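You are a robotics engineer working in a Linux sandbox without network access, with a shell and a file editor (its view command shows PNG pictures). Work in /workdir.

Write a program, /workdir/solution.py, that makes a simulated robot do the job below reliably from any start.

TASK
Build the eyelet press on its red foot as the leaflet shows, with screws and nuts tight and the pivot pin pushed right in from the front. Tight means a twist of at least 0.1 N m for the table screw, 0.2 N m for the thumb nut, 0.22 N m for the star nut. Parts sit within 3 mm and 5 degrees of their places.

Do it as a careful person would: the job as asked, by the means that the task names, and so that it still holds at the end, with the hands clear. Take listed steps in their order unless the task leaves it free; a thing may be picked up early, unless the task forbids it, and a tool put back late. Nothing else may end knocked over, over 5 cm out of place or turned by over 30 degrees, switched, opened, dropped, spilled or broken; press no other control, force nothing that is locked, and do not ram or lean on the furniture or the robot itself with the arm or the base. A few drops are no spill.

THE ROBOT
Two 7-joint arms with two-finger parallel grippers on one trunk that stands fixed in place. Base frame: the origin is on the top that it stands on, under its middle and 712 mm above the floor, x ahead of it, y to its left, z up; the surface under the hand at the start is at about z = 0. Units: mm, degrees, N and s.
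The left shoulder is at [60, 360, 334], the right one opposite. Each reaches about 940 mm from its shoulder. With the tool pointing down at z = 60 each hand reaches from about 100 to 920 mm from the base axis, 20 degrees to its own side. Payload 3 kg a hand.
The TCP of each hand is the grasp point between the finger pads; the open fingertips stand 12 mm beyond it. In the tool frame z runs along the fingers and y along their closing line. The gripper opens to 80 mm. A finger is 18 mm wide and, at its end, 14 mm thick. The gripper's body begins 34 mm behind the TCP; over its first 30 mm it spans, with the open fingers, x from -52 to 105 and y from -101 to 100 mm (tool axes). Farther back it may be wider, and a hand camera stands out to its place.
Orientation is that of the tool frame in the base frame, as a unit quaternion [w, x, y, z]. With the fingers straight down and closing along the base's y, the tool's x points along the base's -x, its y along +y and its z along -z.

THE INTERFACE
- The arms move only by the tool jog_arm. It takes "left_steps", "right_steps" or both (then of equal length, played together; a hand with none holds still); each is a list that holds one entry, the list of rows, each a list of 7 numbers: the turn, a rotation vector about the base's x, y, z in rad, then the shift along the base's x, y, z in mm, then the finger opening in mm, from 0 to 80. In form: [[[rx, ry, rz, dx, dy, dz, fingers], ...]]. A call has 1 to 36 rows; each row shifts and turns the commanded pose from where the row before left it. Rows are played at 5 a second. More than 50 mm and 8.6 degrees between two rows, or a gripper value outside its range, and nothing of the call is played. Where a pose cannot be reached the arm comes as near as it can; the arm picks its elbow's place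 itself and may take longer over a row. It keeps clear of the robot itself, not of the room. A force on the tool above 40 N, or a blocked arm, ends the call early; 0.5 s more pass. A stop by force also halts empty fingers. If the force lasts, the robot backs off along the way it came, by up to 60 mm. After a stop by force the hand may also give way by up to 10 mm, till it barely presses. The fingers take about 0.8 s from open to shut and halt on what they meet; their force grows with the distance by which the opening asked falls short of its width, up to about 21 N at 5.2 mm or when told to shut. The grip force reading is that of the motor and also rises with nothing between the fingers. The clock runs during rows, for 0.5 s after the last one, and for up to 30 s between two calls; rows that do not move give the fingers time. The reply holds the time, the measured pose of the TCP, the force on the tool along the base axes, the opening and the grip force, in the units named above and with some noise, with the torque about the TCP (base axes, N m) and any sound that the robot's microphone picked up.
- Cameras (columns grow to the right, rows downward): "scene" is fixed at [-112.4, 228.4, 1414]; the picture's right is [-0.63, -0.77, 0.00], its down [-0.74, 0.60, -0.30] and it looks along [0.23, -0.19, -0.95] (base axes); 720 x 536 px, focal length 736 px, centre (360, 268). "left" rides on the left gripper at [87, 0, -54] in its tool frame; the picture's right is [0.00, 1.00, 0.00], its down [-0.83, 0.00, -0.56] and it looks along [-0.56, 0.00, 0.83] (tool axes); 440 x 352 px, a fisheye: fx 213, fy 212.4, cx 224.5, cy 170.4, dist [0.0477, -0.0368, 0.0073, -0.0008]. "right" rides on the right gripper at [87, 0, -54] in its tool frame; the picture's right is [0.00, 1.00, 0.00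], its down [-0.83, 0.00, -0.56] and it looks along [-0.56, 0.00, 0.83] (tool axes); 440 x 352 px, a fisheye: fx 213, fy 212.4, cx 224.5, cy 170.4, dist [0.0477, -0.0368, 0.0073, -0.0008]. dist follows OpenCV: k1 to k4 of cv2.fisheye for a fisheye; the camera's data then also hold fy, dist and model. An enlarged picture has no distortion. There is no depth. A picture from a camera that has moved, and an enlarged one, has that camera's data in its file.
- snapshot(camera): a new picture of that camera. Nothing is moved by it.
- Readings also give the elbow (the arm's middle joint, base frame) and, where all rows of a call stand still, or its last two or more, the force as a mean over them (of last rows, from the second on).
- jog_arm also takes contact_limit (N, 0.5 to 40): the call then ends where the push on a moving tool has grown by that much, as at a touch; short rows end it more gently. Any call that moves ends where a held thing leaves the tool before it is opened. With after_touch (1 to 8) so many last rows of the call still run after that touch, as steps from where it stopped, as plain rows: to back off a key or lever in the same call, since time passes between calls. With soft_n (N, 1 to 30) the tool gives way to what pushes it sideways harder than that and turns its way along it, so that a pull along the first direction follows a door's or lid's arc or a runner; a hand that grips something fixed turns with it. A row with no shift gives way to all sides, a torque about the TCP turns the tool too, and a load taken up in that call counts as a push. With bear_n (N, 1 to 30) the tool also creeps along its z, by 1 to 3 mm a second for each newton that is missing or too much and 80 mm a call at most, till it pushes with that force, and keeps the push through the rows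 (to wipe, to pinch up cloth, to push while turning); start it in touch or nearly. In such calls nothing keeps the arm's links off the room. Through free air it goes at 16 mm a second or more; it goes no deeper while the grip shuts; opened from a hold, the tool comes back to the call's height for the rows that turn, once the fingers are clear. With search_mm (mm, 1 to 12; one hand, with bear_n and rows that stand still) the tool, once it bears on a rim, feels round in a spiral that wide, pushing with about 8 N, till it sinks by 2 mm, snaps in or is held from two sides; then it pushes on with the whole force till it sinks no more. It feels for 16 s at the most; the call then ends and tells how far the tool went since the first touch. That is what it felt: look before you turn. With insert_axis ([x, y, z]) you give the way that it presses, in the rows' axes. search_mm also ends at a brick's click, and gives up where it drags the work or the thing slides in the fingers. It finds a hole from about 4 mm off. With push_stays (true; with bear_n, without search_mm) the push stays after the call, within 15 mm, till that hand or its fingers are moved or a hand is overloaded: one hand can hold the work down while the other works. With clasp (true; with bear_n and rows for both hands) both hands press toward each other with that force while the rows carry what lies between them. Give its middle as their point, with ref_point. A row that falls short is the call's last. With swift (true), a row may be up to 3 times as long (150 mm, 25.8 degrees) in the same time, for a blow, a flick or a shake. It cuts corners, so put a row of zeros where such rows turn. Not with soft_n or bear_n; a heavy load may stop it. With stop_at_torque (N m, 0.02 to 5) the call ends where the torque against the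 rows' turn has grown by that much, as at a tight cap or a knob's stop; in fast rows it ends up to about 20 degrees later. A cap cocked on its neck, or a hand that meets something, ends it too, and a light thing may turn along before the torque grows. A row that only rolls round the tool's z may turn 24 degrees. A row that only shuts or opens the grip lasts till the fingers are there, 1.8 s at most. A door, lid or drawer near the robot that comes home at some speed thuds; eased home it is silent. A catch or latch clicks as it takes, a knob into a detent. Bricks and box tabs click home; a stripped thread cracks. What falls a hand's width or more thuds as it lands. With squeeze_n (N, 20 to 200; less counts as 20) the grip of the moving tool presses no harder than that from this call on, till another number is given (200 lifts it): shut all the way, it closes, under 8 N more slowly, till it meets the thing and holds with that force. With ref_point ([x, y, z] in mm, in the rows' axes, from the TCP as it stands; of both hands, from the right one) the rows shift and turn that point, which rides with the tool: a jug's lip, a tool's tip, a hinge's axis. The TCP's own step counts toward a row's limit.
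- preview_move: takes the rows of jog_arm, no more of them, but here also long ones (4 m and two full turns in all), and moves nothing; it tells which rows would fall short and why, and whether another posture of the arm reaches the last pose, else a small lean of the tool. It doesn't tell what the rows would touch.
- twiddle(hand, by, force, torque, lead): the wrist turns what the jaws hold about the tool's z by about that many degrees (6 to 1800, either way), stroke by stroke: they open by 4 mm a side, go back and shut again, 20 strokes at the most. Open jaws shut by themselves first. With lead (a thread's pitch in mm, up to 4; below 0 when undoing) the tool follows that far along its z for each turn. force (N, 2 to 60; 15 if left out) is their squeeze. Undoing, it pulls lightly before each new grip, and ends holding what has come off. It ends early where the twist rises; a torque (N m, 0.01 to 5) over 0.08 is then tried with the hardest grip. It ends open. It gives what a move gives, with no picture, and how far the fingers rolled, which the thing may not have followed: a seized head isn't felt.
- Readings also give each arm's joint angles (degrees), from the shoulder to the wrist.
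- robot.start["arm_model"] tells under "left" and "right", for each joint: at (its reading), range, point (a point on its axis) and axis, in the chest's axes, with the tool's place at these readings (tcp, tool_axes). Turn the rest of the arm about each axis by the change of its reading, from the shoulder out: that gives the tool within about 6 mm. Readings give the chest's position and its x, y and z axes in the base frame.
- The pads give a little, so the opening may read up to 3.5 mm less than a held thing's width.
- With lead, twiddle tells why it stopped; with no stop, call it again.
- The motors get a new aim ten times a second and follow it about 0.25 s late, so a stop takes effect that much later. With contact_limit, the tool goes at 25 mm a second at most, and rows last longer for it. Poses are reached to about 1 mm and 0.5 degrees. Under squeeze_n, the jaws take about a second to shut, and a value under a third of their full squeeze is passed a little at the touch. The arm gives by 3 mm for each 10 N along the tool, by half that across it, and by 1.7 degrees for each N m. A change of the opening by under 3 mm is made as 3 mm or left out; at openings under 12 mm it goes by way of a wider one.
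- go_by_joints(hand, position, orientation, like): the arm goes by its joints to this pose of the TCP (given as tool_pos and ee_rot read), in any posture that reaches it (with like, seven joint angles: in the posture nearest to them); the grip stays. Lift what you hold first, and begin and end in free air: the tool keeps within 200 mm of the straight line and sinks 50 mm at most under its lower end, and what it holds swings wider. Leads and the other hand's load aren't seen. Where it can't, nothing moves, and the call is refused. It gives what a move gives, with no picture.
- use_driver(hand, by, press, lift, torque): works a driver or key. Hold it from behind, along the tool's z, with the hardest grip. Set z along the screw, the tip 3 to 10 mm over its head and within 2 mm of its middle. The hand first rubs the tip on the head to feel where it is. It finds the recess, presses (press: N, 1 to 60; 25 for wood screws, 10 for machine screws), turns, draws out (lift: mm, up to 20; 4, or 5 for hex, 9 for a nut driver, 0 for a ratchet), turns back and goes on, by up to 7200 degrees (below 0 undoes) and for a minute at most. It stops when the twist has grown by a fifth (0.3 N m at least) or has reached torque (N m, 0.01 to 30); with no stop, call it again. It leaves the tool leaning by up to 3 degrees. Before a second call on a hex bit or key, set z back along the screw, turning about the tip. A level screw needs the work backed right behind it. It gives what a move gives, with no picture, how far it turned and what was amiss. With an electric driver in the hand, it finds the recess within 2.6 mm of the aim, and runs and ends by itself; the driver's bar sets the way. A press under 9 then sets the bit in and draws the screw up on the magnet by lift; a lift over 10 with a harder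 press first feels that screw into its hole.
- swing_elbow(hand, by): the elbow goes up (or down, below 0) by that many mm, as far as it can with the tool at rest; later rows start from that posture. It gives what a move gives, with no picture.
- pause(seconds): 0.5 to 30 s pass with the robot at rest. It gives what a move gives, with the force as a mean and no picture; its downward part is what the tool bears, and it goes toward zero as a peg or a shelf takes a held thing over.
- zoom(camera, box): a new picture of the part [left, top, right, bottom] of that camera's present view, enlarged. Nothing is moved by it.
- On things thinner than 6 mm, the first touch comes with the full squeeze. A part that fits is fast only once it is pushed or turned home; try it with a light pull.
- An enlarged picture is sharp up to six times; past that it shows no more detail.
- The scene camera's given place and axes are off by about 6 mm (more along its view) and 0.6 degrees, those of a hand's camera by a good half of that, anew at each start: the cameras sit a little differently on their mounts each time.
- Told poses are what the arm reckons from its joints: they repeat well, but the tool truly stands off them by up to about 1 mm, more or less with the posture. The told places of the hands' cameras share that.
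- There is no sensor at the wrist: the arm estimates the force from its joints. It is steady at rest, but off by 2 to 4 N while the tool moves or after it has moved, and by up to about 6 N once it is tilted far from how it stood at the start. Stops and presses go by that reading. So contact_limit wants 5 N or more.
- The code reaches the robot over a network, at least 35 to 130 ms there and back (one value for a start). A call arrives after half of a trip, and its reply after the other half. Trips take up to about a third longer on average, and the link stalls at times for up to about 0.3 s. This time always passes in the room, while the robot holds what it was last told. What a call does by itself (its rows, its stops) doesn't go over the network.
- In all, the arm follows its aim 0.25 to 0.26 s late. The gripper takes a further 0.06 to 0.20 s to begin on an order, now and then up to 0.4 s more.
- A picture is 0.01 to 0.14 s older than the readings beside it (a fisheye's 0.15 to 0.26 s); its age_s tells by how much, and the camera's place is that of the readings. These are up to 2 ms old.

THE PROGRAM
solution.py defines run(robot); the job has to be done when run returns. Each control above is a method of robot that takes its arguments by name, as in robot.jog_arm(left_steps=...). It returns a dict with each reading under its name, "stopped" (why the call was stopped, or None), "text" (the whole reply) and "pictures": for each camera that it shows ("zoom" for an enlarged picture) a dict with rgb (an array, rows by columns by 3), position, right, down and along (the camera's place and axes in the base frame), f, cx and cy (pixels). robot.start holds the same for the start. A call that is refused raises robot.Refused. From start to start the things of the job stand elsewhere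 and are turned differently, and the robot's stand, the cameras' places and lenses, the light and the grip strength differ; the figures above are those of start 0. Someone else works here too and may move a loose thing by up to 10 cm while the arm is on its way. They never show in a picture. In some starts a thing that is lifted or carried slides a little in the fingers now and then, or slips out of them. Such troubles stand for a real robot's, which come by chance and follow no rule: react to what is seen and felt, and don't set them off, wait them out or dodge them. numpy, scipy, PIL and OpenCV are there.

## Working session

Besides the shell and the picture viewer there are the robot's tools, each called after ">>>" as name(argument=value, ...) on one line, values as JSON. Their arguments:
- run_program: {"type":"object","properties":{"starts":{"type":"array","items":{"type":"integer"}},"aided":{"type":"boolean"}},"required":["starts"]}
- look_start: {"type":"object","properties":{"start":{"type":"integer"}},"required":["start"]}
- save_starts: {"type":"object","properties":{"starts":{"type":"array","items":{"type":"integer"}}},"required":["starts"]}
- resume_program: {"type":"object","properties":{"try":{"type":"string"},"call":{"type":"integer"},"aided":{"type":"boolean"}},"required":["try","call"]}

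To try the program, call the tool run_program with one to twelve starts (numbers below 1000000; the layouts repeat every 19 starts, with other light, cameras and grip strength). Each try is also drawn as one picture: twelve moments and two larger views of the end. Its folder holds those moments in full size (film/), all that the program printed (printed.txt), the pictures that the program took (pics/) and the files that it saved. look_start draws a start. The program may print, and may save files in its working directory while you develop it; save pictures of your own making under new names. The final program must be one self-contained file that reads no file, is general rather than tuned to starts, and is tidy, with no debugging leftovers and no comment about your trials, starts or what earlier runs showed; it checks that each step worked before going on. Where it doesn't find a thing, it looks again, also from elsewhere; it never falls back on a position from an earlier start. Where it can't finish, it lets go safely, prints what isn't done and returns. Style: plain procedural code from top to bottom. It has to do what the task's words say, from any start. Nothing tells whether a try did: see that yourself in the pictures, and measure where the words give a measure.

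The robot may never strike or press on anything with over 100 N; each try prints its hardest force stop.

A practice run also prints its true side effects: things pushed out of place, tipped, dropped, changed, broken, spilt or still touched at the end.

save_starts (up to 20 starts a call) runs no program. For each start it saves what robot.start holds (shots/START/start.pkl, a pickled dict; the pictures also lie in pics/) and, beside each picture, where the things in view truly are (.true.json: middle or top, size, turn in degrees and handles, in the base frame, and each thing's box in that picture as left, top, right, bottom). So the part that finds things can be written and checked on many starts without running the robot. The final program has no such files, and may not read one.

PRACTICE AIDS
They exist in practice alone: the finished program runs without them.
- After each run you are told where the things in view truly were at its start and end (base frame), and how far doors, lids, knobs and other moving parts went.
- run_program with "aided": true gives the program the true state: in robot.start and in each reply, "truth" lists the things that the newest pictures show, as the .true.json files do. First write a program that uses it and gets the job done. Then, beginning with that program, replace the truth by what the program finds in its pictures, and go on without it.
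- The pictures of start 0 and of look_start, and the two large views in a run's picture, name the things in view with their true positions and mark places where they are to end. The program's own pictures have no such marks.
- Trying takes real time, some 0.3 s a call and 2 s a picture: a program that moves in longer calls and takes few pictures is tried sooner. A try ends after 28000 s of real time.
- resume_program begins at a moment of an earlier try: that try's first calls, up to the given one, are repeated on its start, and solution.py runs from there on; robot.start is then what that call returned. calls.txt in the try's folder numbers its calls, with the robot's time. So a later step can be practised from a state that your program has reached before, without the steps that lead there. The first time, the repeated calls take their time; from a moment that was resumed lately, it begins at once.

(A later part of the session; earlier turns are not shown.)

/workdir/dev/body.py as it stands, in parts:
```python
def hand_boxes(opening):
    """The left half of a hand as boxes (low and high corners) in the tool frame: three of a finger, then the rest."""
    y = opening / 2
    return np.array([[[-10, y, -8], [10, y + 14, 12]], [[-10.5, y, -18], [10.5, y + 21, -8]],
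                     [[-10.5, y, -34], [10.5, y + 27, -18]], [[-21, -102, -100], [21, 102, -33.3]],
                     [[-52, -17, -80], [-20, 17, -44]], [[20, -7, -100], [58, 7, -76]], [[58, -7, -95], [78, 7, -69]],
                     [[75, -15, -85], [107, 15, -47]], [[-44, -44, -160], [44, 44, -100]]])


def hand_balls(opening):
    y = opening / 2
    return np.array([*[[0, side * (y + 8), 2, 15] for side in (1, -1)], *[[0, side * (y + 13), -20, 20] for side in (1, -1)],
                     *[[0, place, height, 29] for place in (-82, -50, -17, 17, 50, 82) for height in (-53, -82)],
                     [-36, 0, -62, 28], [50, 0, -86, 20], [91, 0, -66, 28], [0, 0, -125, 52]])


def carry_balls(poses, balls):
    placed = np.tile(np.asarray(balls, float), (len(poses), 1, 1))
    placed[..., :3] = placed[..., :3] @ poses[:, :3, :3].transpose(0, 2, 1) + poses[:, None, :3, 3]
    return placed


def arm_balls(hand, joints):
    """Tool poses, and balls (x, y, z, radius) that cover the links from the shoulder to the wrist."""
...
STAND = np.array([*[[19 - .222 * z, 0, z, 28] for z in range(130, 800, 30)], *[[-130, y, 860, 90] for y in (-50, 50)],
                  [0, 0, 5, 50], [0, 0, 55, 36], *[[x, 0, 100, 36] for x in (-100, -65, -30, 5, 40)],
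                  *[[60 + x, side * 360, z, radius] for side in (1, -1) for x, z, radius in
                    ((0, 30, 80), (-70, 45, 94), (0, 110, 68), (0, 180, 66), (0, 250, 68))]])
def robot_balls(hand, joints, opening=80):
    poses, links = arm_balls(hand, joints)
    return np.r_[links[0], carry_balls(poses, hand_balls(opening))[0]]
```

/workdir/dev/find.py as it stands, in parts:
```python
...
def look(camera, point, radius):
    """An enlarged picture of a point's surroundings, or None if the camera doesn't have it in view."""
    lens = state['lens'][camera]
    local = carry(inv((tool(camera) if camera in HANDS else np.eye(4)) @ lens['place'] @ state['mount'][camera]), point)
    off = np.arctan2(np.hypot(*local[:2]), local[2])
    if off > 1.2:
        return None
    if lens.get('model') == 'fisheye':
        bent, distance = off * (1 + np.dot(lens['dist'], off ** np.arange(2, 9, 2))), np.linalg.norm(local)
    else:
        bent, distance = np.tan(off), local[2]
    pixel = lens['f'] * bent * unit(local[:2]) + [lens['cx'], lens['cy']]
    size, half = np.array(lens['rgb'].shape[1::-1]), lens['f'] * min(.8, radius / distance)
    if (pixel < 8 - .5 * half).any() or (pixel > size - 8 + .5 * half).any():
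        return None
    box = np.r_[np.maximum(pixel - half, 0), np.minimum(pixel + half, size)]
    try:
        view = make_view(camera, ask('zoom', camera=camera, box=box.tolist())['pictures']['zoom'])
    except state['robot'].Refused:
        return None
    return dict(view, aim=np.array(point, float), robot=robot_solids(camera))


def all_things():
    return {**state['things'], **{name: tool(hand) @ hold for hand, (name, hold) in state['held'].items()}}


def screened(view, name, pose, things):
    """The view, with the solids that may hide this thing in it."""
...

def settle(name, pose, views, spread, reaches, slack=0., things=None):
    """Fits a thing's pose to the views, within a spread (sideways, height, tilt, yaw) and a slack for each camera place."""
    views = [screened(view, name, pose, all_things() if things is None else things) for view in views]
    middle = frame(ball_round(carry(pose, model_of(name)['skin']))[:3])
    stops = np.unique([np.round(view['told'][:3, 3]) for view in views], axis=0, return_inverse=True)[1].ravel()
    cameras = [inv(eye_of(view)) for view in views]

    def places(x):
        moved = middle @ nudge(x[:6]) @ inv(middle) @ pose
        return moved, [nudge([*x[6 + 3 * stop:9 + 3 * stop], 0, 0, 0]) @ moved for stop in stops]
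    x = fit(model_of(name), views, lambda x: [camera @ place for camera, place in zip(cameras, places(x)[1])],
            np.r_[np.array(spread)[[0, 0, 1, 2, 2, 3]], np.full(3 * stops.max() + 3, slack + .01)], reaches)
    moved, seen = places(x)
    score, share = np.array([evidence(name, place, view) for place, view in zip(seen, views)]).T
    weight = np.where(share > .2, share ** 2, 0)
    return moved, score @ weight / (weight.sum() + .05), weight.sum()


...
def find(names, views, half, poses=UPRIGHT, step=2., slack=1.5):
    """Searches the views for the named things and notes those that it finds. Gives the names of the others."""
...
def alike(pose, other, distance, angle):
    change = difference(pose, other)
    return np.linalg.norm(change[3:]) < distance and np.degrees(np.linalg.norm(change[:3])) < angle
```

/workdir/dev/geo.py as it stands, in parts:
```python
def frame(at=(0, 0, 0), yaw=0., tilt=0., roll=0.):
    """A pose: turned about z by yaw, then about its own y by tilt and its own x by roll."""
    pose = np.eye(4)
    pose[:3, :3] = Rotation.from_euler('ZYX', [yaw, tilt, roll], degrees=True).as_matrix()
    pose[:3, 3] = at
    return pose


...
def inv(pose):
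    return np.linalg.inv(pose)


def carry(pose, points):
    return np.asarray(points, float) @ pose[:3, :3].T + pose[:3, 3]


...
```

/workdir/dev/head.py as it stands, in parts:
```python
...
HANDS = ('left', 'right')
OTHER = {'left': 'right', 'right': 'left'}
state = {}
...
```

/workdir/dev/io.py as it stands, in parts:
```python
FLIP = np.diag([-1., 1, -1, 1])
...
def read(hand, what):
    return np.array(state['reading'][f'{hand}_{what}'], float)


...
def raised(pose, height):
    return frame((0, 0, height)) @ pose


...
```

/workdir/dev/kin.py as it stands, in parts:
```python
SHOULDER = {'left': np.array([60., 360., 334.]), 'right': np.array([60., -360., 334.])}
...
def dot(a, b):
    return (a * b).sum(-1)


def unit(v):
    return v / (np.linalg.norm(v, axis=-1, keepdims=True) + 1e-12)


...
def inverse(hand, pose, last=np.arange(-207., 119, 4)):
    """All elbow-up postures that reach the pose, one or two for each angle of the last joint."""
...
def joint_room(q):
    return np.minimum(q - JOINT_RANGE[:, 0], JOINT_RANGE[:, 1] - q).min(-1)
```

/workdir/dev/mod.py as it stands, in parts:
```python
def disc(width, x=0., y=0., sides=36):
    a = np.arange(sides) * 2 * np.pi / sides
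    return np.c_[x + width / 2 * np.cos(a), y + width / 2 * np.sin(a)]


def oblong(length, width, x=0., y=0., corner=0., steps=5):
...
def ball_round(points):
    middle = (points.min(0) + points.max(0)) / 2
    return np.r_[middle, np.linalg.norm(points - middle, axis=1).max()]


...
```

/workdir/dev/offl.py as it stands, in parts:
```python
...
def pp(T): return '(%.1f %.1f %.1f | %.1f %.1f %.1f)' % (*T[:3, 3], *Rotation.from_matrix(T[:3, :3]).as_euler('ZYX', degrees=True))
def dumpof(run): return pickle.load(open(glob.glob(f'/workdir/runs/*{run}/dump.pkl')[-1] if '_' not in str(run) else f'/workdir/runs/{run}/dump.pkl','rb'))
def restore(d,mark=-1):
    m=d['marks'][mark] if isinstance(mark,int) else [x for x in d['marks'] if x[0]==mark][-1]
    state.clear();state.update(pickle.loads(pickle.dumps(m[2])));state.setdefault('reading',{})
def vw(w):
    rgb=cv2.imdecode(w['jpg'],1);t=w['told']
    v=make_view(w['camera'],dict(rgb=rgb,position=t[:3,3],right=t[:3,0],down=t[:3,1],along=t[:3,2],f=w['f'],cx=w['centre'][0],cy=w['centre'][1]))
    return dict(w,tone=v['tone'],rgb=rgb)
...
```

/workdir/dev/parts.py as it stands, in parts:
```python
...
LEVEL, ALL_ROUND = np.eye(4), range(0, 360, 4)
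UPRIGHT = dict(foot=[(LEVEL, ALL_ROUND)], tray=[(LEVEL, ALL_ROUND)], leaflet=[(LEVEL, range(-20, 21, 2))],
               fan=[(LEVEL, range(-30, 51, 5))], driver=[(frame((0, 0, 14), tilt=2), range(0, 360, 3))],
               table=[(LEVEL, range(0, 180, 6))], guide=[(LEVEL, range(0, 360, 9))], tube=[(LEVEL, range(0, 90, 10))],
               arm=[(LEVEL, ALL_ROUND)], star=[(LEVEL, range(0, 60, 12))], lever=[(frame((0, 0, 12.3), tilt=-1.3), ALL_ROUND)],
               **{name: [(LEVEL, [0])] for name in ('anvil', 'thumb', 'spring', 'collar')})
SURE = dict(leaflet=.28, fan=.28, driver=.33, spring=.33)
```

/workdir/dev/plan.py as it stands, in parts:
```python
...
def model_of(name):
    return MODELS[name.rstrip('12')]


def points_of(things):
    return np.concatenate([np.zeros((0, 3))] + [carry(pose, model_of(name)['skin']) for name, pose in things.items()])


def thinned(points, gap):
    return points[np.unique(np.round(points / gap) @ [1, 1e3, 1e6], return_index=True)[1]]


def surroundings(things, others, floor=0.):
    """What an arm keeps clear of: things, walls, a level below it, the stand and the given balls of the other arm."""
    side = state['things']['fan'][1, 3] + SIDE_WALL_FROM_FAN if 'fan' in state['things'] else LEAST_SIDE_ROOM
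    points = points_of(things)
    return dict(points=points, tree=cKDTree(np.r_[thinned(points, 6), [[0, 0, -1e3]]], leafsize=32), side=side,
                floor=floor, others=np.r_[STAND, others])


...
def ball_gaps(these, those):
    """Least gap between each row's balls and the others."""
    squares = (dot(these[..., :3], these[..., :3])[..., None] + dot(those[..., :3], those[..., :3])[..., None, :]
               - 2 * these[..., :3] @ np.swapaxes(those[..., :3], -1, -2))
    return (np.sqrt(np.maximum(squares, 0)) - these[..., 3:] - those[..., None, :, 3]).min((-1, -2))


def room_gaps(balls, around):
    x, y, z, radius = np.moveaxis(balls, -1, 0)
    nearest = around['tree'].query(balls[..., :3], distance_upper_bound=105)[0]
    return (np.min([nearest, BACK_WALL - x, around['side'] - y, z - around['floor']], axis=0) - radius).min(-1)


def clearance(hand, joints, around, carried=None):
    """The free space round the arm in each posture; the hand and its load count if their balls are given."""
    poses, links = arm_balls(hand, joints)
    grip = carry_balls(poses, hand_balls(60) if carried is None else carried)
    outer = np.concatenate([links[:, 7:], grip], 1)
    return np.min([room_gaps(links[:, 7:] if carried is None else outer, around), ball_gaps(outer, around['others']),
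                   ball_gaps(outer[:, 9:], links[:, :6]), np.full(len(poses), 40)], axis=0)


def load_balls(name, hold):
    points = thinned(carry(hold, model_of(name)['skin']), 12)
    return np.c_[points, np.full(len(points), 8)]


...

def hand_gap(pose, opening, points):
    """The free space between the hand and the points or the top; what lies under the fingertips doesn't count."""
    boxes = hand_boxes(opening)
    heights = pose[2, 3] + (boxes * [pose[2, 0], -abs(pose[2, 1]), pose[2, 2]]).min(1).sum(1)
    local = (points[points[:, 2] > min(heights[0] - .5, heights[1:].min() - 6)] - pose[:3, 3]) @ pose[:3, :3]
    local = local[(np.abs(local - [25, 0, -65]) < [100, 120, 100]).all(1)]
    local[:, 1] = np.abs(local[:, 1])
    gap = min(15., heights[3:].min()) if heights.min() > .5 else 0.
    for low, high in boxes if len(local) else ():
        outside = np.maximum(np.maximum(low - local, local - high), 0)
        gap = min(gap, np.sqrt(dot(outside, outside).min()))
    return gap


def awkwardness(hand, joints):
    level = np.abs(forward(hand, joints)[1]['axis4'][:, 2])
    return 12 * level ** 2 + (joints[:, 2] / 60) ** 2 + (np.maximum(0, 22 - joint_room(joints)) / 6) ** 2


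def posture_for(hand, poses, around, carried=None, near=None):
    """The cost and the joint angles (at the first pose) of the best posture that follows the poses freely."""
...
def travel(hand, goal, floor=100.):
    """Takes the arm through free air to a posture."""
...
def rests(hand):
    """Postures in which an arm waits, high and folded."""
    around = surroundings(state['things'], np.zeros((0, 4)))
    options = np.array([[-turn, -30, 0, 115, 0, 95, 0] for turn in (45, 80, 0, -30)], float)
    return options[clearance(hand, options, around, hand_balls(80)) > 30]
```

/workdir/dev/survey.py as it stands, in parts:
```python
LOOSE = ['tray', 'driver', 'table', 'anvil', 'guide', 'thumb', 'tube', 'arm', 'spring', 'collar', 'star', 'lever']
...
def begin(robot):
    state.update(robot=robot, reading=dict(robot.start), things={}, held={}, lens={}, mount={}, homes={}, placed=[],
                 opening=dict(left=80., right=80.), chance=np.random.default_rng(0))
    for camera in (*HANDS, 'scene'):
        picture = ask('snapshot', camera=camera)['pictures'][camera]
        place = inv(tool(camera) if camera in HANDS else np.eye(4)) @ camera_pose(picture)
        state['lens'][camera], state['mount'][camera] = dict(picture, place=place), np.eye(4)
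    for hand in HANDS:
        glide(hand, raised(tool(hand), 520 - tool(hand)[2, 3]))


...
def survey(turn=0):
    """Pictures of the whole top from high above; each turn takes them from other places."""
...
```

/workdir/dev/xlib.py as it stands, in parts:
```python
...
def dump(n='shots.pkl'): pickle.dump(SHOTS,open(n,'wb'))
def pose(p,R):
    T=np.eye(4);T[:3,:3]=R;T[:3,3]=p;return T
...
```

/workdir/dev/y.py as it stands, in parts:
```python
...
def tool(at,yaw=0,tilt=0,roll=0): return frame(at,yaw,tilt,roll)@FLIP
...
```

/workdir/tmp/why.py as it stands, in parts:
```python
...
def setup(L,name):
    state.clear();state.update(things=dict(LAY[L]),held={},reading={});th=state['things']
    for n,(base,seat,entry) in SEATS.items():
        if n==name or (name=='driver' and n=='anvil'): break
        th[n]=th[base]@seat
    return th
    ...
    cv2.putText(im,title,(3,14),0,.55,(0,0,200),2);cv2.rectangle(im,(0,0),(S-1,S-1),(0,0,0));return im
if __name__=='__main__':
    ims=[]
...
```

View /workdir/tmp/a.png

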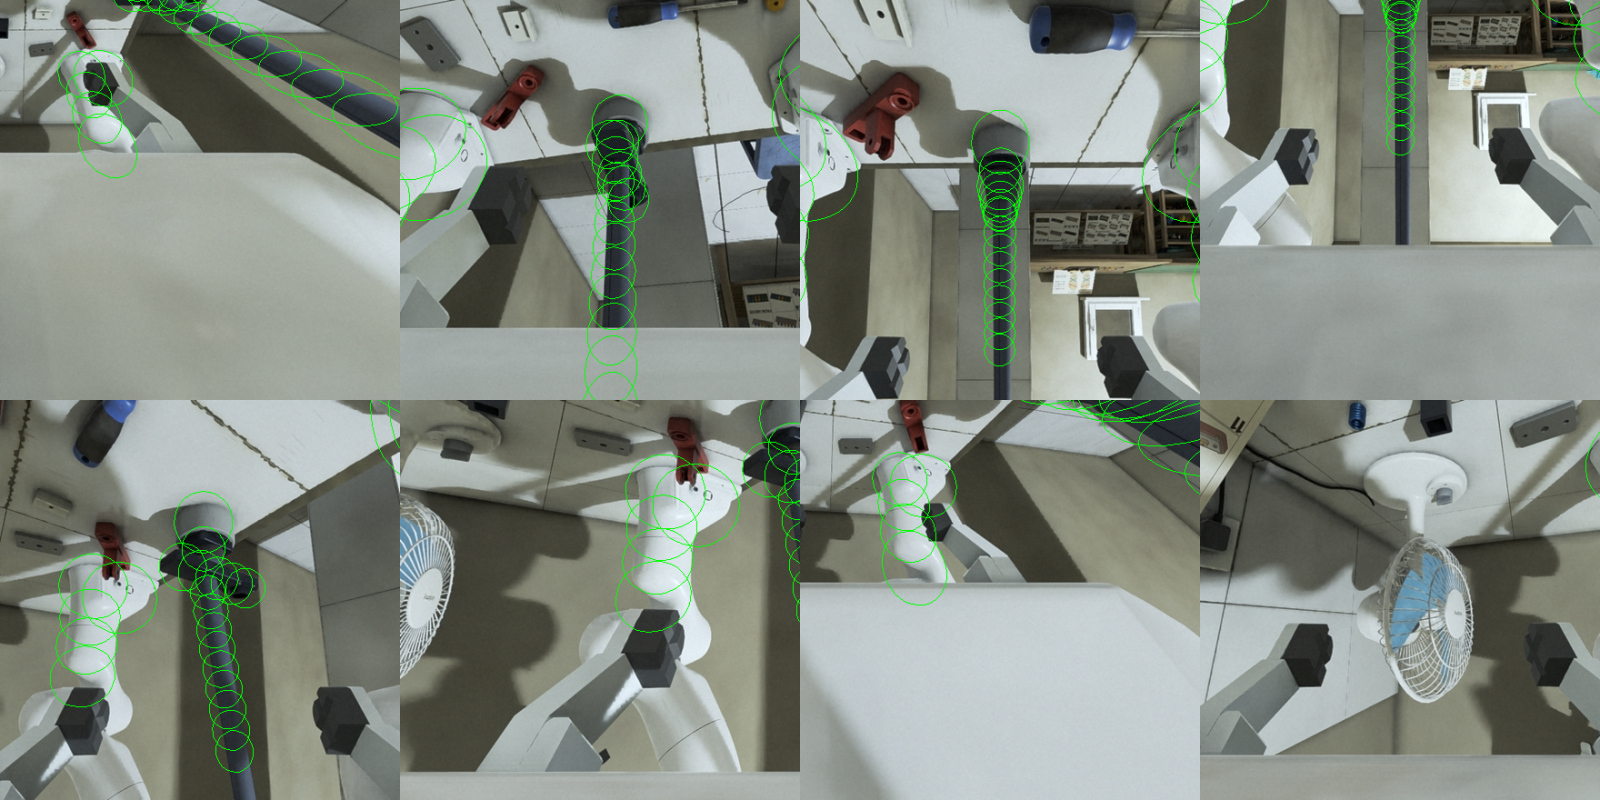

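```bash
cd /workdir; export OMP_NUM_THREADS=1 OPENBLAS_NUM_THREADS=1; cat > dev/grasp.py <<'E'
ANY_WAY, FOUR_WAYS, TWO_WAYS, CROSSWAYS = range(0, 360, 15), (0, 90, 180, 270), (0, 180), (90, 270)
# The turns about z that leave a thing the same.
SAME = dict(table=TWO_WAYS, tube=FOUR_WAYS, star=range(0, 360, 60),
            **dict.fromkeys(('screw', 'anvil', 'thumb', 'spring', 'collar', 'ram'), ANY_WAY))
# Where a thing is gripped: x, height of the fingertips, yaws, width, drawback.
GRIPS = dict(table=[(0, 1.5, (0,), 54, 0), (18, 1.5, TWO_WAYS, 54, 9)], screw=[(0, 15, (0,), 11, 0)],
             anvil=[(0, 21.5, (0,), 20, 0)], thumb=[(0, 8.5, (0,), 25.8, 0)], tube=[(0, 46, (0,), 32, 0)],
             guide=[(0, 1.5, TWO_WAYS, 48, 0), (-8, 1.5, TWO_WAYS, 48, 1), (0, 1.5, CROSSWAYS, 36, 2)],
             arm=[(50, 58, (180,), 25.4, 0), (50, 58, (0,), 25.4, 3), (100, 6, TWO_WAYS, 34, 14), (10, 6, TWO_WAYS, 34, 16)],
             spring=[(0, 10, (0,), 22.6, 0)], collar=[(0, 1.2, (0,), 32, 0)], ram=[(0, 80, (0,), 22, 0)],
             star=[(0, 6, (0,), 34, 0), (0, 6, (30,), 38, 3)], pin=[(-13, -10, (0,), 19, 0)],
             lever=[(-60, -6, (0,), 11.8, 2), (-60, -6, (180,), 11.8, 0), (-36, -6, TWO_WAYS, 11.8, 4),
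                    (-100, -6, TWO_WAYS, 17.6, 12), (-2, 1, TWO_WAYS, 11.8, 12)],
             driver=[(-20, -11, TWO_WAYS, 26.5, 0)])
TILTS = {0: 0, 15: 4, -15: 5, 30: 8, -30: 10, 45: 14, -45: 18}
PLAY = 12.
UP = np.array([0, 0, 1.])


def kind(name):
    return name.rstrip('12')


def grips_of(name):
    """Rows of drawback, the tool's pose in the thing's frame, and width; the best first."""
    rows = []
    for x, tips, yaws, width, drawback in GRIPS[kind(name)]:
        for tilt, cost in TILTS.items():
            height = tips + 12 * np.cos(np.radians(tilt)) + 10 * abs(np.sin(np.radians(tilt)))
            poses = [frame((x, 0, height), yaw, tilt) @ FLIP for yaw in (TWO_WAYS if name == 'pin' else yaws)]
            rows += [(drawback + cost, frame(yaw=90 * (name == 'pin')) @ pose, width) for pose in poses]
    return sorted(rows, key=lambda row: row[0])


def equals(name, pose):
    """Rows of a cost and a pose in which the thing is as good as in this one."""
    return [(0, pose @ frame(yaw=yaw)) for yaw in SAME.get(kind(name), (0,))]


def takeable(name, pose, width):
    """Like equals, with the poses into which the closing fingers would rock the lever."""
    rolls = (6, -6, 12, -12) if name == 'lever' and width < 15 else ()
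    return equals(name, pose) + [(abs(roll), pose @ frame(roll=roll)) for roll in rolls]


def scenes_for(hand, things):
    """For each posture in which the other arm may wait: a cost, that posture, and the surroundings."""
    around = surroundings(things, np.zeros((0, 4)))
    return [(min(2, 2 * index), wait, dict(around, others=np.r_[STAND, robot_balls(OTHER[hand], wait)]))
            for index, wait in enumerate(rests(OTHER[hand]))]


def tightness(gap):
    return (max(0, 11 - gap) / 3) ** 2 if gap > 2 else np.inf


def ways_out(pose, rise, opening, load, solids, around):
    """Rows of a cost and the poses of a bend and of an end from which the arm can travel."""
    bend, found = raised(pose, rise), []
    slants = [-pose[:3, 2], *[unit(np.r_[side, height]) for height in (1.5, .4) for side in disc(2, sides=8)]]
    for direction in [UP, *slants]:
        poses = np.array([frame(direction * way) @ bend for way in range(0, 300, 20)])
        balls = carry_balls(poses, np.r_[hand_balls(opening), load])
        free = np.minimum(room_gaps(balls, dict(around, floor=100.)), ball_gaps(balls, around['others']))
        last = np.minimum(free, 24).argmax()
        if free[last] > 16 and (last < 1 or room_gaps(balls[1:last + 1, -len(load):], around).min() > -3):
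            gap = min(hand_gap(step, opening, solids) for step in poses[:last + 1])
            found.append((tightness(gap - 2) + 3 * (direction is not UP) + last / 10, bend, poses[last]))
            if direction is UP and gap > 12:
                break
    return sorted(found, key=lambda row: row[0])[:3]


def reach(hand, name, places, grip, width, scenes, moves=(LEVEL,), rise=25., limit=np.inf):
    """The cheapest way to have the gripped thing at one of the places, moved from it by each of the moves."""
    around, best, options, opening = scenes[0][2], dict(cost=limit), [], width + PLAY
    solids = np.r_[np.c_[around['points'], np.zeros(len(around['points']))], STAND]
    solids = solids[np.linalg.norm((solids[:, :3] - places[0][1][:3, 3])[:, :2], axis=1) < 420]
    load = load_balls(name, inv(grip))
    for cost, place in places:
        poses = [place @ move @ grip for move in moves]
        if poses[0][2, 2] < -.6 and len(inverse(hand, poses[0])):
            way = [*poses, *[raised(poses[0], height) for height in np.arange(rise, 5, -15)]]
            cost += tightness(min(hand_gap(pose, opening, solids) for pose in way))
            cost += 25 * sum(alike(poses[0], pose, 15, 25) for side, pose in state['failed'] if side == hand)
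            options.append((cost, place, poses))
    for cost, place, poses in sorted(options, key=lambda option: option[0]):
        for more, wait, around in scenes:
            if cost + more + .5 > best['cost'] or posture_for(hand, poses, around)[0] + cost + more > best['cost']:
                continue
            for detour, bend, top in ways_out(poses[0], rise, opening, load, solids, around):
                if cost + more + detour < best['cost']:
                    effort, joints = posture_for(hand, [top, frame((top - bend)[:3, 3] / 2) @ bend, bend, *poses], around)
                    if cost + more + detour + effort < best['cost']:
                        best = dict(cost=cost + more + detour + effort, hand=hand, place=place, grip=grip, width=width,
                                    bend=bend, top=top, joints=joints, wait=wait)
    return best if 'hand' in best else None


def plan_move(name, things, goals, moves=(LEVEL,), rise=25., steepest=45, limit=90.):
    """The cheapest way to take the thing so that it can be set down at one of the goals, or None."""
    others = {other: pose for other, pose in things.items() if other != name}
    scenes, best = {hand: scenes_for(hand, others) for hand in HANDS}, None
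    own = np.c_[model_of(name)['skin'] + [0, 0, 100], np.zeros(len(model_of(name)['skin']))]
    for drawback, grip, width in grips_of(name):
        if -grip[2, 2] < np.cos(np.radians(steepest + 1)) or hand_gap(raised(grip, 100), width + PLAY, own) < 1.5:
            continue
        for hand in HANDS:
            taking = drawback + 2 < limit and reach(hand, name, takeable(name, things[name], width), grip, width, scenes[hand],
                                                    rise=40 if name == 'ram' else 25, limit=limit - drawback)
            setting = taking and reach(hand, name, goals, grip, width, scenes[hand], moves, rise, limit - drawback - taking['cost'])
            if setting:
                limit = drawback + taking['cost'] + setting['cost']
                best = dict(taking, total=limit)
    return best


def free_places(name, things):
    """Rows of a cost and a pose on the top with room round it, where both hands reach."""
    resting = UPRIGHT[name][0][0]
    centre = ball_round(carry(resting, model_of(name)['skin']) * [1, 1, 0])
    points = thinned(points_of({other: pose for other, pose in things.items() if other != name}), 8)
    tree = cKDTree(np.r_[points[:, :2], disc(160), carry(things['foot'], oblong(330, 190, 50, corner=60) @ np.eye(2, 3))[:, :2]])
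    spots = np.array([[x, y] for x in range(140, 520, 20) for y in range(-420, 421, 20)], float)
    ranges = np.array([np.linalg.norm(spots - SHOULDER[hand][:2], axis=1) for hand in HANDS])
    room = tree.query(spots)[0] - centre[3]
    merit = np.minimum(room, 70) - .4 * np.maximum(0, 300 - ranges.min(0)) - .1 * np.maximum(0, ranges.max(0) - 600)
    chosen = []
    for index in np.argsort(-merit):
        if len(chosen) < 5 and all(np.linalg.norm(spots[index] - spots[other]) > 70 for other in chosen):
            chosen.append(index)
    return [((70 - merit[index]) / 10, frame((*spots[index], 0), yaw) @ frame(-centre[:3]) @ resting)
            for index in chosen for yaw in range(0, 360, 45)]
E
python - <<'E'
p='/workdir/dev/plan.py';s=open(p).read()
a=s.index('def hand_gap');b=s.index('def awkwardness')
s=s[:a]+'''def hand_gap(pose, opening, balls):
    """The free space between the hand and the balls or the top; what lies under the fingertips doesn't count."""
    boxes = hand_boxes(opening)
    heights = pose[2, 3] + (boxes * [pose[2, 0], -abs(pose[2, 1]), pose[2, 2]]).min(1).sum(1)
    local = (balls[:, :3] - pose[:3, 3]) @ pose[:3, :3]
    near = (np.abs(local - [25, 0, -70]) - balls[:, 3:] < [100, 120, 105]).all(1)
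    near &= balls[:, 2] + balls[:, 3] > min(heights[0] - .5, heights[1:].min() - 6)
    local, radii = local[near], balls[near, 3]
    local[:, 1] = np.abs(local[:, 1])
    gap = min(15., heights[3:].min()) if heights.min() > .5 else 0.
    for low, high in boxes if len(local) else ():
        outside = np.maximum(np.maximum(low - local, local - high), 0)
        gap = min(gap, (np.sqrt(dot(outside, outside)) - radii).min())
    return gap


'''+s[b:]
s=s.replace('''    return np.min([room_gaps(links[:, 7:] if carried is None else outer, around), ball_gaps(outer, around['others']),
                   ball_gaps(outer[:, 9:], links[:, :6]), np.full(len(poses), 40)], axis=0)''','''    counted = links[:, 7:] if carried is None else outer
    return np.min([room_gaps(counted, around), ball_gaps(counted, around['others']),
                   ball_gaps(outer[:, 9:], links[:, :6]), np.full(len(poses), 40)], axis=0)''')
open(p,'w').write(s)
p='/workdir/dev/body.py';s=open(p).read()
s=s.replace("[0, 0, 5, 50], [0, 0, 55, 36], *[[x, 0, 100, 36] for x in (-100, -65, -30, 5, 40)],","[0, 0, 8, 46], [0, 0, 55, 36], *[[x, 0, 100, 36] for x in (-100, -65, -30, 5)], [45, 0, 100, 26],")
open(p,'w').write(s)
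p='/workdir/dev/survey.py';s=open(p).read()
s=s.replace("placed=[],","placed=[], failed=[],")
open(p,'w').write(s)
E
python - <<'E'
exec(open('/workdir/dev/offl.py').read())
LAY=pickle.load(open('tmp/layouts.pkl','rb'));LAY[16]['fan']=frame((451,548,0),6)
d=dumpof('017_start36');restore(d);V=[vw(w) for w in d['views']];close=[v for v in V if v['aim'][2]==0]
state['things']={n:LAY[17][n] for n in ('foot','leaflet','fan')}
print(find(LOOSE,close,120));print({n:pp(T) for n,T in state['things'].items()})
LAY[17]['lever']=state['things']['lever'];LAY[17]['driver']=frame((197.6,-301.3,13),-83.4,2)
LAY[8]['star']=frame((170,-130-200,0));LAY[10]['star']=frame((150,-150,0));LAY[9]['spring']=frame((300,120,0))
pickle.dump(LAY,open('tmp/layouts.pkl','wb'))
E
cat > tmp/plantest.py <<'E'
exec(open('dev/offl.py').read())
LAY=pickle.load(open('tmp/layouts.pkl','rb'))
def desc(p):
    if not p: return 'NONE'
    g=p['grip'];return '%s%d:%.0f'%(p['hand'][0],round(np.degrees(np.arcsin(g[2,0]))),p['total'])+('~' if abs((p['top']-p['bend'])[:2,3]).max()>1 else '')
for L in map(int,sys.argv[1:]):
    state.clear();state.update(things=dict(LAY[L]),held={},reading={},failed=[]);th=state['things'];t=time.time();row=[]
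    for n,(base,seat,entry) in SEATS.items():
        if n=='anvil':
            p=plan_move('driver',th,equals('driver',th['driver']))
            if not p or p['total']>22: row.append('driver '+desc(p))
        goal=th[base]@seat
        p=plan_move(n,th,equals(n,goal),MOVES.get(n,(LEVEL,)),max(25,entry+6) if n!='pin' else 25,0 if n in('thumb','star') else 45)
        if not p or p['total']>25:
            row.append(n+' '+desc(p)+(' <aside '+desc(plan_move(n,th,free_places(n,th)))+' at %.0f %.0f>'%tuple(th[n][:2,3]) if n in UPRIGHT else ''))
        th[n]=goal
    print(L,'%.0fs'%(time.time()-t),' | '.join(row),flush=True)
E
(timeout 550 python tmp/plantest.py 0 1 2 3 4 5 6 7 8 9 > tmp/o1 2>&1 &  timeout 550 python tmp/plantest.py 10 11 12 13 14 15 16 17 18 > tmp/o2 2>&1; wait); cat tmp/o1 tmp/o2
```

```text
['driver']
{'foot': '(334.3 -235.1 0.0 | -90.1 0.0 0.0)', 'leaflet': '(482.5 -337.4 0.7 | -0.2 0.0 -0.0)', 'fan': '(445.1 150.2 -0.4 | 9.3 -0.0 -0.0)', 'lever': '(89.3 -574.3 12.9 | 45.6 -2.4 0.8)', 'star': '(161.0 -457.3 -0.6 | 2.9 0.0 0.0)', 'tube': '(267.0 25.4 0.6 | 82.1 -0.0 0.0)', 'table': '(240.0 -116.0 0.6 | 125.3 -0.0 0.0)', 'anvil': '(497.7 -591.1 -1.3 | 0.0 -0.0 0.0)', 'thumb': '(315.9 -422.7 0.7 | 0.0 0.0 0.0)', 'tray': '(359.0 -559.9 -0.1 | -88.2 0.0 0.0)', 'guide': '(502.9 -75.1 -1.4 | -110.9 0.0 -0.0)', 'collar': '(79.8 -5.3 0.1 | -0.1 0.0 0.0)', 'arm': '(398.8 -19.4 -0.6 | -89.9 -0.0 0.0)', 'spring': '(148.5 -0.8 0.9 | 0.0 -0.0 -0.0)'}
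Still running in the background as job /tmp/bash_jobs.1000/0a18cc90128a (pid 2473).
```

```bash
cd /workdir; sleep 20; cat tmp/o1 tmp/o2
```

```text
0 77s thumb NONE <aside l0:6 at 187 -267> | star NONE <aside l-15:15 at 186 -352> | pin r0:41
1 47s thumb NONE <aside l0:4 at 156 -116> | tube NONE <aside NONE at 544 240>
2 47s table r0:32 <aside r0:31 at 32 171> | thumb NONE <aside l15:7 at 195 -198> | star NONE <aside l-15:10 at 101 -214>
3 75s thumb NONE <aside l15:11 at 161 -224> | lever NONE <aside r15:36 at 411 -169> | pin r0:33
4 69s thumb NONE <aside l0:4 at 166 -115>
5 51s thumb NONE <aside l0:5 at 228 -227> | lever NONE <aside NONE at 404 -82>
6 53s thumb NONE <aside l0:5 at 209 -236> | star NONE <aside l-15:16 at 105 -210>
7 50s table NONE <aside NONE at 306 123> | guide r-15:31~ <aside r15:19~ at 462 155> | thumb NONE <aside l-15:12 at 109 -228> | pin r0:41
8 41s guide NONE <aside r-15:16~ at 84 234> | thumb NONE <aside l0:7 at 204 -245> | star NONE <aside l-15:28 at 170 -330>
10 32s guide NONE <aside r30:18~ at 85 208> | thumb NONE <aside l0:3 at 117 -54>
11 47s thumb NONE <aside l0:4 at 222 -148>
12 88s guide r-15:28~ <aside r0:6 at 281 237> | thumb NONE <aside l0:5 at 201 -249> | star NONE <aside l-15:23 at 176 -354> | pin r0:43
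13 57s thumb NONE <aside l0:6 at 190 -249> | pin r0:41
14 56s table NONE <aside NONE at 297 180> | driver r-30:31~ | guide NONE <aside r15:15~ at 112 223> | thumb NONE <aside l0:4 at 155 -152>
15 70s table r45:28 <aside r30:34 at 303 131> | thumb NONE <aside l0:6 at 222 -224>
16 39s guide NONE <aside r30:24 at 224 393> | thumb NONE <aside l0:3 at 265 12> | collar NONE <aside NONE at 83 468>
17 60s driver NONE | guide NONE <aside r15:22 at 504 -76> | thumb NONE <aside r30:15 at 316 -424> | arm l15:26~ <aside r0:6 at 399 -20> | collar NONE <aside NONE at 81 -5> | star NONE <aside r45:37 at 160 -457> | pin r15:58
18 62s guide NONE <aside r0:11 at 182 252> | thumb NONE <aside l0:4 at 244 -234> | lever NONE <aside l45:44 at 405 -201> | pin r15:38
```

```bash
cd /workdir; export OMP_NUM_THREADS=1 OPENBLAS_NUM_THREADS=1; cat > tmp/diag.py <<'E'
exec(open('tmp/why.py').read().split("if __name__")[0].replace(";LAY[16]['fan']=frame((451,548,0),6)",""))
def parts(hand,q,around):
    poses,links=arm_balls(hand,q);grip=carry_balls(poses,hand_balls(60));outer=np.concatenate([links[:,7:],grip],1)
    return np.array([room_gaps(links[:,7:],around),ball_gaps(links[:,7:],around['others'][:len(STAND)]),ball_gaps(links[:,7:],around['others'][len(STAND):]),ball_gaps(outer[:,9:],links[:,:6]),joint_room(q)]).T
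for a in sys.argv[1:]:
    L,n,*m=a.split(':');th=setup(int(L),n);state['failed']=[];others={k:v for k,v in th.items() if k!=n};rows=[]
    for hand in HANDS:
        scenes=scenes_for(hand,others);around=scenes[0][2]
        solids=np.r_[np.c_[around['points'],np.zeros(len(around['points']))],STAND]
        for dr,grip,width in grips_of(n):
            if m and n in('thumb',) and abs(grip[2,0])>.1: continue
            for c,place in (equals(n,th[SEATS[n][0]]@SEATS[n][1]) if m else takeable(n,th[n],width)):
                poses=[place@mv@grip for mv in (MOVES.get(n,[LEVEL]) if m else [LEVEL])];pose=poses[0]
                g=min(hand_gap(p,width+PLAY,solids) for p in poses);g2=hand_gap(raised(pose,25),width+PLAY,solids)
                Q=inverse(hand,pose)
                if g<=0 or not len(Q): continue
                P=max([p for _,w,ar in scenes for p in parts(hand,Q,ar)],key=lambda p:p.min())
                w=ways_out(pose,25,width+PLAY,load_balls(n,inv(grip)),solids,around) if min(g,g2)>2 and P.min()>0 else []
                rows.append((min(g+4,g2+4,P.min()),'%s tilt %d %s gap %.1f %.1f [room stand other self joint]=%s post %.0f out %s'%(hand,round(np.degrees(np.arcsin(grip[2,0]))),pp(pose@FLIP),g,g2,P.round(0),min(posture_for(hand,poses,ar)[0] for _,_,ar in scenes) if P.min()>0 else -1,[round(x[0]) for x in w if np.isfinite(x[0])])))
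    print(a,len(rows))
    for r in sorted(rows,key=lambda r:-r[0])[:5]: print('   ',r[1])
E
(timeout 250 python tmp/diag.py 0:thumb:p 1:tube 16:collar 0:pin:p > tmp/o1 2>&1 & timeout 250 python tmp/diag.py 17:collar 17:driver 0:pin 17:star > tmp/o2 2>&1; wait); cat tmp/o1 tmp/o2
```

```text
0:thumb:p 4
    left tilt 0 (334.2 -98.1 50.5 | 135.1 0.0 0.0) gap 1.5 9.0 [room stand other self joint]=[ 45. 242. 194. 303.  49.] post 10 out []
    right tilt 0 (334.2 -98.1 50.5 | 135.1 0.0 0.0) gap 1.5 9.0 [room stand other self joint]=[ 45. 140. 350. 157.  23.] post 2 out []
    left tilt 0 (334.2 -98.1 50.5 | 120.1 0.0 0.0) gap 0.2 15.0 [room stand other self joint]=[ 45. 242. 194. 303.  49.] post inf out []
    right tilt 0 (334.2 -98.1 50.5 | 120.1 0.0 0.0) gap 0.2 15.0 [room stand other self joint]=[ 45. 140. 350. 157.  23.] post 2 out []
1:tube 13
    right tilt 15 (544.0 240.0 60.2 | 122.0 15.0 0.0) gap 9.1 1.2 [room stand other self joint]=[ 21. 205. 205. 405.  23.] post 8 out []
    left tilt -15 (544.0 240.0 60.2 | -58.0 -15.0 -0.0) gap 11.6 9.6 [room stand other self joint]=[ 11. 252. 491. 271.   5.] post inf out [5]
    left tilt 15 (544.0 240.0 60.2 | 122.0 15.0 0.0) gap 9.1 1.2 [room stand other self joint]=[ 11. 252. 491. 271.   5.] post inf out []
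    right tilt -15 (544.0 240.0 60.2 | -58.0 -15.0 -0.0) gap 11.6 9.6 [room stand other self joint]=[  3. 176. 174. 405.   2.] post inf out [5]
    left tilt 15 (544.0 240.0 60.2 | 32.0 15.0 -0.0) gap 2.9 8.0 [room stand other self joint]=[  1. 160. 255. 301.  35.] post inf out [9]
16:collar 9
    left tilt -30 (83.0 468.0 16.6 | -119.0 -30.0 0.0) gap 3.8 11.2 [room stand other self joint]=[ 82.  66. 723. 118.   8.] post 6 out [2, 4, 4]
    left tilt -30 (83.0 468.0 16.6 | -104.0 -30.0 0.0) gap 3.8 15.0 [room stand other self joint]=[ 94.  68. 744. 128.   8.] post 6 out [1]
    left tilt -30 (83.0 468.0 16.6 | -89.0 -30.0 -0.0) gap 3.8 13.1 [room stand other self joint]=[ 94.  67. 749. 120.   8.] post 6 out [1]
    left tilt -15 (83.0 468.0 15.4 | -104.0 -15.0 -0.0) gap 2.6 4.8 [room stand other self joint]=[108.  31. 702.  73.  11.] post 4 out [11, 11, 11]
    left tilt -30 (83.0 468.0 16.6 | -134.0 -30.0 0.0) gap 3.8 2.4 [room stand other self joint]=[ 82.  61. 697. 107.  10.] post 5 out []
0:pin:p 16
    left tilt 0 (266.5 -85.5 147.0 | 0.1 0.0 0.0) gap 3.0 15.0 [room stand other self joint]=[245.  49. 157. 233.  38.] post 0 out [0]
    right tilt 0 (266.5 -85.5 147.0 | 0.1 0.0 0.0) gap 3.0 15.0 [room stand other self joint]=[245. 126. 308. 102.  14.] post 8 out [0]
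    left tilt 0 (266.5 -85.5 147.0 | -179.9 0.0 0.0) gap 3.0 15.0 [room stand other self joint]=[245. 225. 157. 240.  40.] post 0 out [0]
    right tilt 0 (266.5 -85.5 147.0 | -179.9 0.0 0.0) gap 3.0 15.0 [room stand other self joint]=[245. 119. 308. 107.  15.] post 8 out [0]
    left tilt 15 (266.5 -85.5 149.2 | 0.1 15.0 0.0) gap 2.1 15.0 [room stand other self joint]=[242.  61. 174. 264.  44.] post 0 out [0]
17:collar 0
17:driver 2
    left tilt 45 (195.3 -281.6 18.3 | 96.6 43.0 0.0) gap 5.4 15.0 [room stand other self joint]=[ 26.  98.  75. 333.  18.] post 4 out [4, 4, 4]
    right tilt 45 (195.3 -281.6 18.3 | 96.6 43.0 0.0) gap 5.4 15.0 [room stand other self joint]=[ 74.  37. 328.  78.   7.] post 9 out [1]
0:pin 15
    right tilt 30 (292.9 -412.5 25.4 | 5.6 30.0 0.0) gap 7.0 15.0 [room stand other self joint]=[103. 107. 630. 130.  19.] post 3 out [0]
    right tilt 0 (292.9 -412.5 22.0 | 5.6 0.0 0.0) gap 6.7 15.0 [room stand other self joint]=[120. 117. 506. 129.  20.] post 0 out [0]
    right tilt 0 (292.9 -412.5 22.0 | -174.4 0.0 0.0) gap 6.7 15.0 [room stand other self joint]=[120. 117. 506. 129.  20.] post 0 out [0]
    right tilt 15 (292.9 -412.5 24.2 | 5.6 15.0 0.0) gap 7.1 15.0 [room stand other self joint]=[117.  91. 236.  82.  10.] post 6 out [0]
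    right tilt 45 (292.9 -412.5 25.6 | 5.6 45.0 -0.0) gap 5.5 15.0 [room stand other self joint]=[ 42. 166. 635. 159.  27.] post 0 out [0]
17:star 22
    right tilt -15 (160.0 -457.0 20.2 | 126.0 -15.0 0.0) gap 15.0 15.0 [room stand other self joint]=[113.  59. 688.  97.  14.] post 2 out [1]
    right tilt -15 (160.0 -457.0 20.2 | 156.0 -15.0 -0.0) gap 15.0 15.0 [room stand other self joint]=[113.  57. 631.  84.  14.] post 2 out [1]
    right tilt -15 (160.0 -457.0 20.2 | 96.0 -15.0 0.0) gap 15.0 15.0 [room stand other self joint]=[113.  52. 692.  73.  13.] post 2 out [1]
    right tilt 45 (160.0 -457.0 21.6 | -54.0 45.0 0.0) gap 15.0 15.0 [room stand other self joint]=[ 75.  73. 713. 105.  13.] post 7 out [1]
    right tilt 45 (160.0 -457.0 21.6 | -24.0 45.0 -0.0) gap 15.0 15.0 [room stand other self joint]=[ 75.  73. 681. 102.  13.] post 7 out [1]
```

```bash
cd /workdir; export OMP_NUM_THREADS=1 OPENBLAS_NUM_THREADS=1; python - <<'E'
p='/workdir/dev/body.py';s=open(p).read()
s=s.replace("[[20, -7, -100], [58, 7, -76]], [[58, -7, -95], [78, 7, -69]]","[[20, -7, -100], [64, 7, -76]], [[64, -7, -95], [78, 7, -69]]")
open(p,'w').write(s)
p='/workdir/dev/grasp.py';s=open(p).read()
s=s.replace("    return sorted(found, key=lambda row: row[0])[:3]","    return sorted(found, key=lambda row: row[0])")
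s=s.replace("""            if direction is UP and gap > 12:
                break
""","""            if direction is UP and gap > 12 and len(inverse(hand, poses[last])) > 20:
                break
""").replace("def ways_out(pose,","def ways_out(hand, pose,").replace("in ways_out(poses[0]","in ways_out(hand, poses[0]")
s=s.replace("driver=[(-20, -11, TWO_WAYS, 26.5, 0)])","driver=[(-20, -11, TWO_WAYS, 26.5, 0), (-65, -11, TWO_WAYS, 34, 6)])")
open(p,'w').write(s)
p='/workdir/dev/find.py';s=open(p).read()
s=s.replace('''def settle(name, pose, views, spread, reaches, slack=0., things=None):
    """Fits a thing's pose to the views, within a spread (sideways, height, tilt, yaw) and a slack for each camera place."""
    views = [screened(view, name, pose, all_things() if things is None else things) for view in views]
    middle = frame(ball_round(carry(pose, model_of(name)['skin']))[:3])
''','''def settle(name, pose, views, spread, reaches, slack=0., things=None, about=None):
    """Fits a thing's pose to the views; gives it with its score and how much of the thing was in sight.

    The spread is (sideways, height, tilt, yaw), or six numbers in the frame about; slack is that of each camera place.
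    """
    views = [screened(view, name, pose, all_things() if things is None else things) for view in views]
    middle = frame(ball_round(carry(pose, model_of(name)['skin']))[:3]) if about is None else about
    spread = np.array(spread)[[0, 0, 1, 2, 2, 3]] if about is None else spread
''').replace("np.r_[np.array(spread)[[0, 0, 1, 2, 2, 3]], np.full","np.r_[spread, np.full")
s=s.replace('''    lens = state['lens'][camera]
    local = carry(inv((tool(camera)''','''    lens = state['lens'][camera]
    local = carry(inv((tool(camera)''')
open(p,'w').write(s)
p='/workdir/dev/parts.py';s=open(p).read()
s=s.replace("""star=[(LEVEL, range(0, 60, 12))], lever=[(frame((0, 0, 12.3), tilt=-1.3), ALL_ROUND)],
               **{name: [(LEVEL, [0])] for name in ('anvil', 'thumb', 'spring', 'collar')})""","""star=[(LEVEL, range(0, 60, 12))], anvil=[(LEVEL, [0]), (frame((0, 0, 8)), [0])],
               lever=[(frame((0, 0, height), tilt=-1.3), ALL_ROUND) for height in (12.3, 20.3)],
               **{name: [(LEVEL, [0])] for name in ('thumb', 'spring', 'collar')})""").replace("driver=.33, spring","driver=.27, spring")
s=s.replace("driver=[(frame((0, 0, 14), tilt=2)","driver=[(frame((0, 0, 13), tilt=2)")
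open(p,'w').write(s)
E
cat runs/013_start0/printed.txt | cut -c1-260 | head -40; grep -h "text\|search\|bear" runs/01[0-4]*/printed.txt | cut -c1-300 | head
```

```text
gj left [145.41 678.76 540.  ] [144.4 678.8 539.8] like [-70.76 -38.83  -2.68 123.87  -1.69  94.93 -43.  ] got [-68.0, -39.0, -4.6, 123.9, -2.8, 95.0, -41.7] sim 3.1 real 1.6 None []
POST
gj right [ 333.66 -152.27  230.  ] [ 333.4 -152.3  229.8] like [ 37.01 -27.53   0.21 162.9    0.14  44.62  37.  ] got [35.8, -27.6, 1.5, 163.0, 0.9, 44.5, 36.5] sim 2.4 real 1.4 None []
     e [ 0.74 -0.73  0.2 ] [-0.11  0.11  0.01]
     e [ 0.04 -0.03  0.4 ] [-0.11  0.11  0.01]
     e [-0.06 -0.43 -0.8 ] [ 0.34 -0.23 -0.1 ]
     e [ 0.74  0.67 -0.1 ] [-0.11  0.11  0.01]
     e [-0.06 -0.33 -0.1 ] [-0.11  0.11  0.01]
     e [-0.06 -0.33 -0.1 ] [-0.11  0.11  0.01]
     e [-0.96  0.37  1.  ]
go right [ 333.66 -152.27   85.  ] -> [ 333.7 -151.7   88.1] stopped in row 3 (right hand): the force on the tool passed its limit at 118 N (the readings are from after the stop); the commanded pose is now the measured one []
     e [0.04 0.57 3.1 ] [-0.11  0.11  0.01]
     e [0.34 0.77 2.9 ] [-0.    0.11  0.01]
     e [0.44 0.77 2.9 ] [ 0.   -0.11  0.01]
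     e [0.54 0.77 2.9 ] [ 0.   -0.23  0.01]
     e [0.54 0.77 2.9 ] [ 0.   -0.34  0.01]
     e [0.54 0.87 2.9 ] [ 0.   -0.11  0.01]
     e [0.54 0.77 2.9 ]
x+ [ 334.2 -151.5   87.9]
x+ [ 334.5 -151.5   88.1]
x+ [ 334.5 -151.5   88.1]
x+ [ 334.5 -151.5   88.1]
x+ [ 334.5 -151.5   88.1]
x+ [ 334.5 -151.5   88.1]
x- [ 334.5 -151.5   88.1]
x- [ 334.5 -151.5   88.1]
x- [ 334.5 -151.5   88.1]
x- [ 334.5 -151.5   88.1]
x- [ 334.5 -151.5   88.1]
x- [ 334.5 -151.5   88.1]
x- [ 334.5 -151.5   88.1]
x- [ 334.5 -151.5   88.1]
go right [ 333.66 -152.27   93.  ] -> [ 333.4 -152.6   88. ] None []
go right [ 333.66 -152.27   93.  ] -> [ 331.9 -154.    88.9] None []
   line err [-0.06 -0.33  0.2 ] [-0.23  0.23  0.13]
   clock 42.3 pos [ 333.7 -151.9   93.1] F [-0.9, 3.5, -1.2] Tq [0.17, 0.24, 0.24] w 19.9 21.0 | right joints allow a turn about the tool's z of: [80.0, -240.0] / stops so far: 1, the hardest at 118 N
[-0.7, 6.5, -4.1] [ 333.7 -151.9   93.1] 19.9 None
[-0.9, 9.5, -8.4] [ 333.7 -151.9   93.1] 19.9 None
[0.1, 10.1, -10.9] [ 333.7 -151.9   93.2] 19.9 None
[0.7, 10.7, -13.9] [ 333.7 -151.9   93.2] 19.9 None
```

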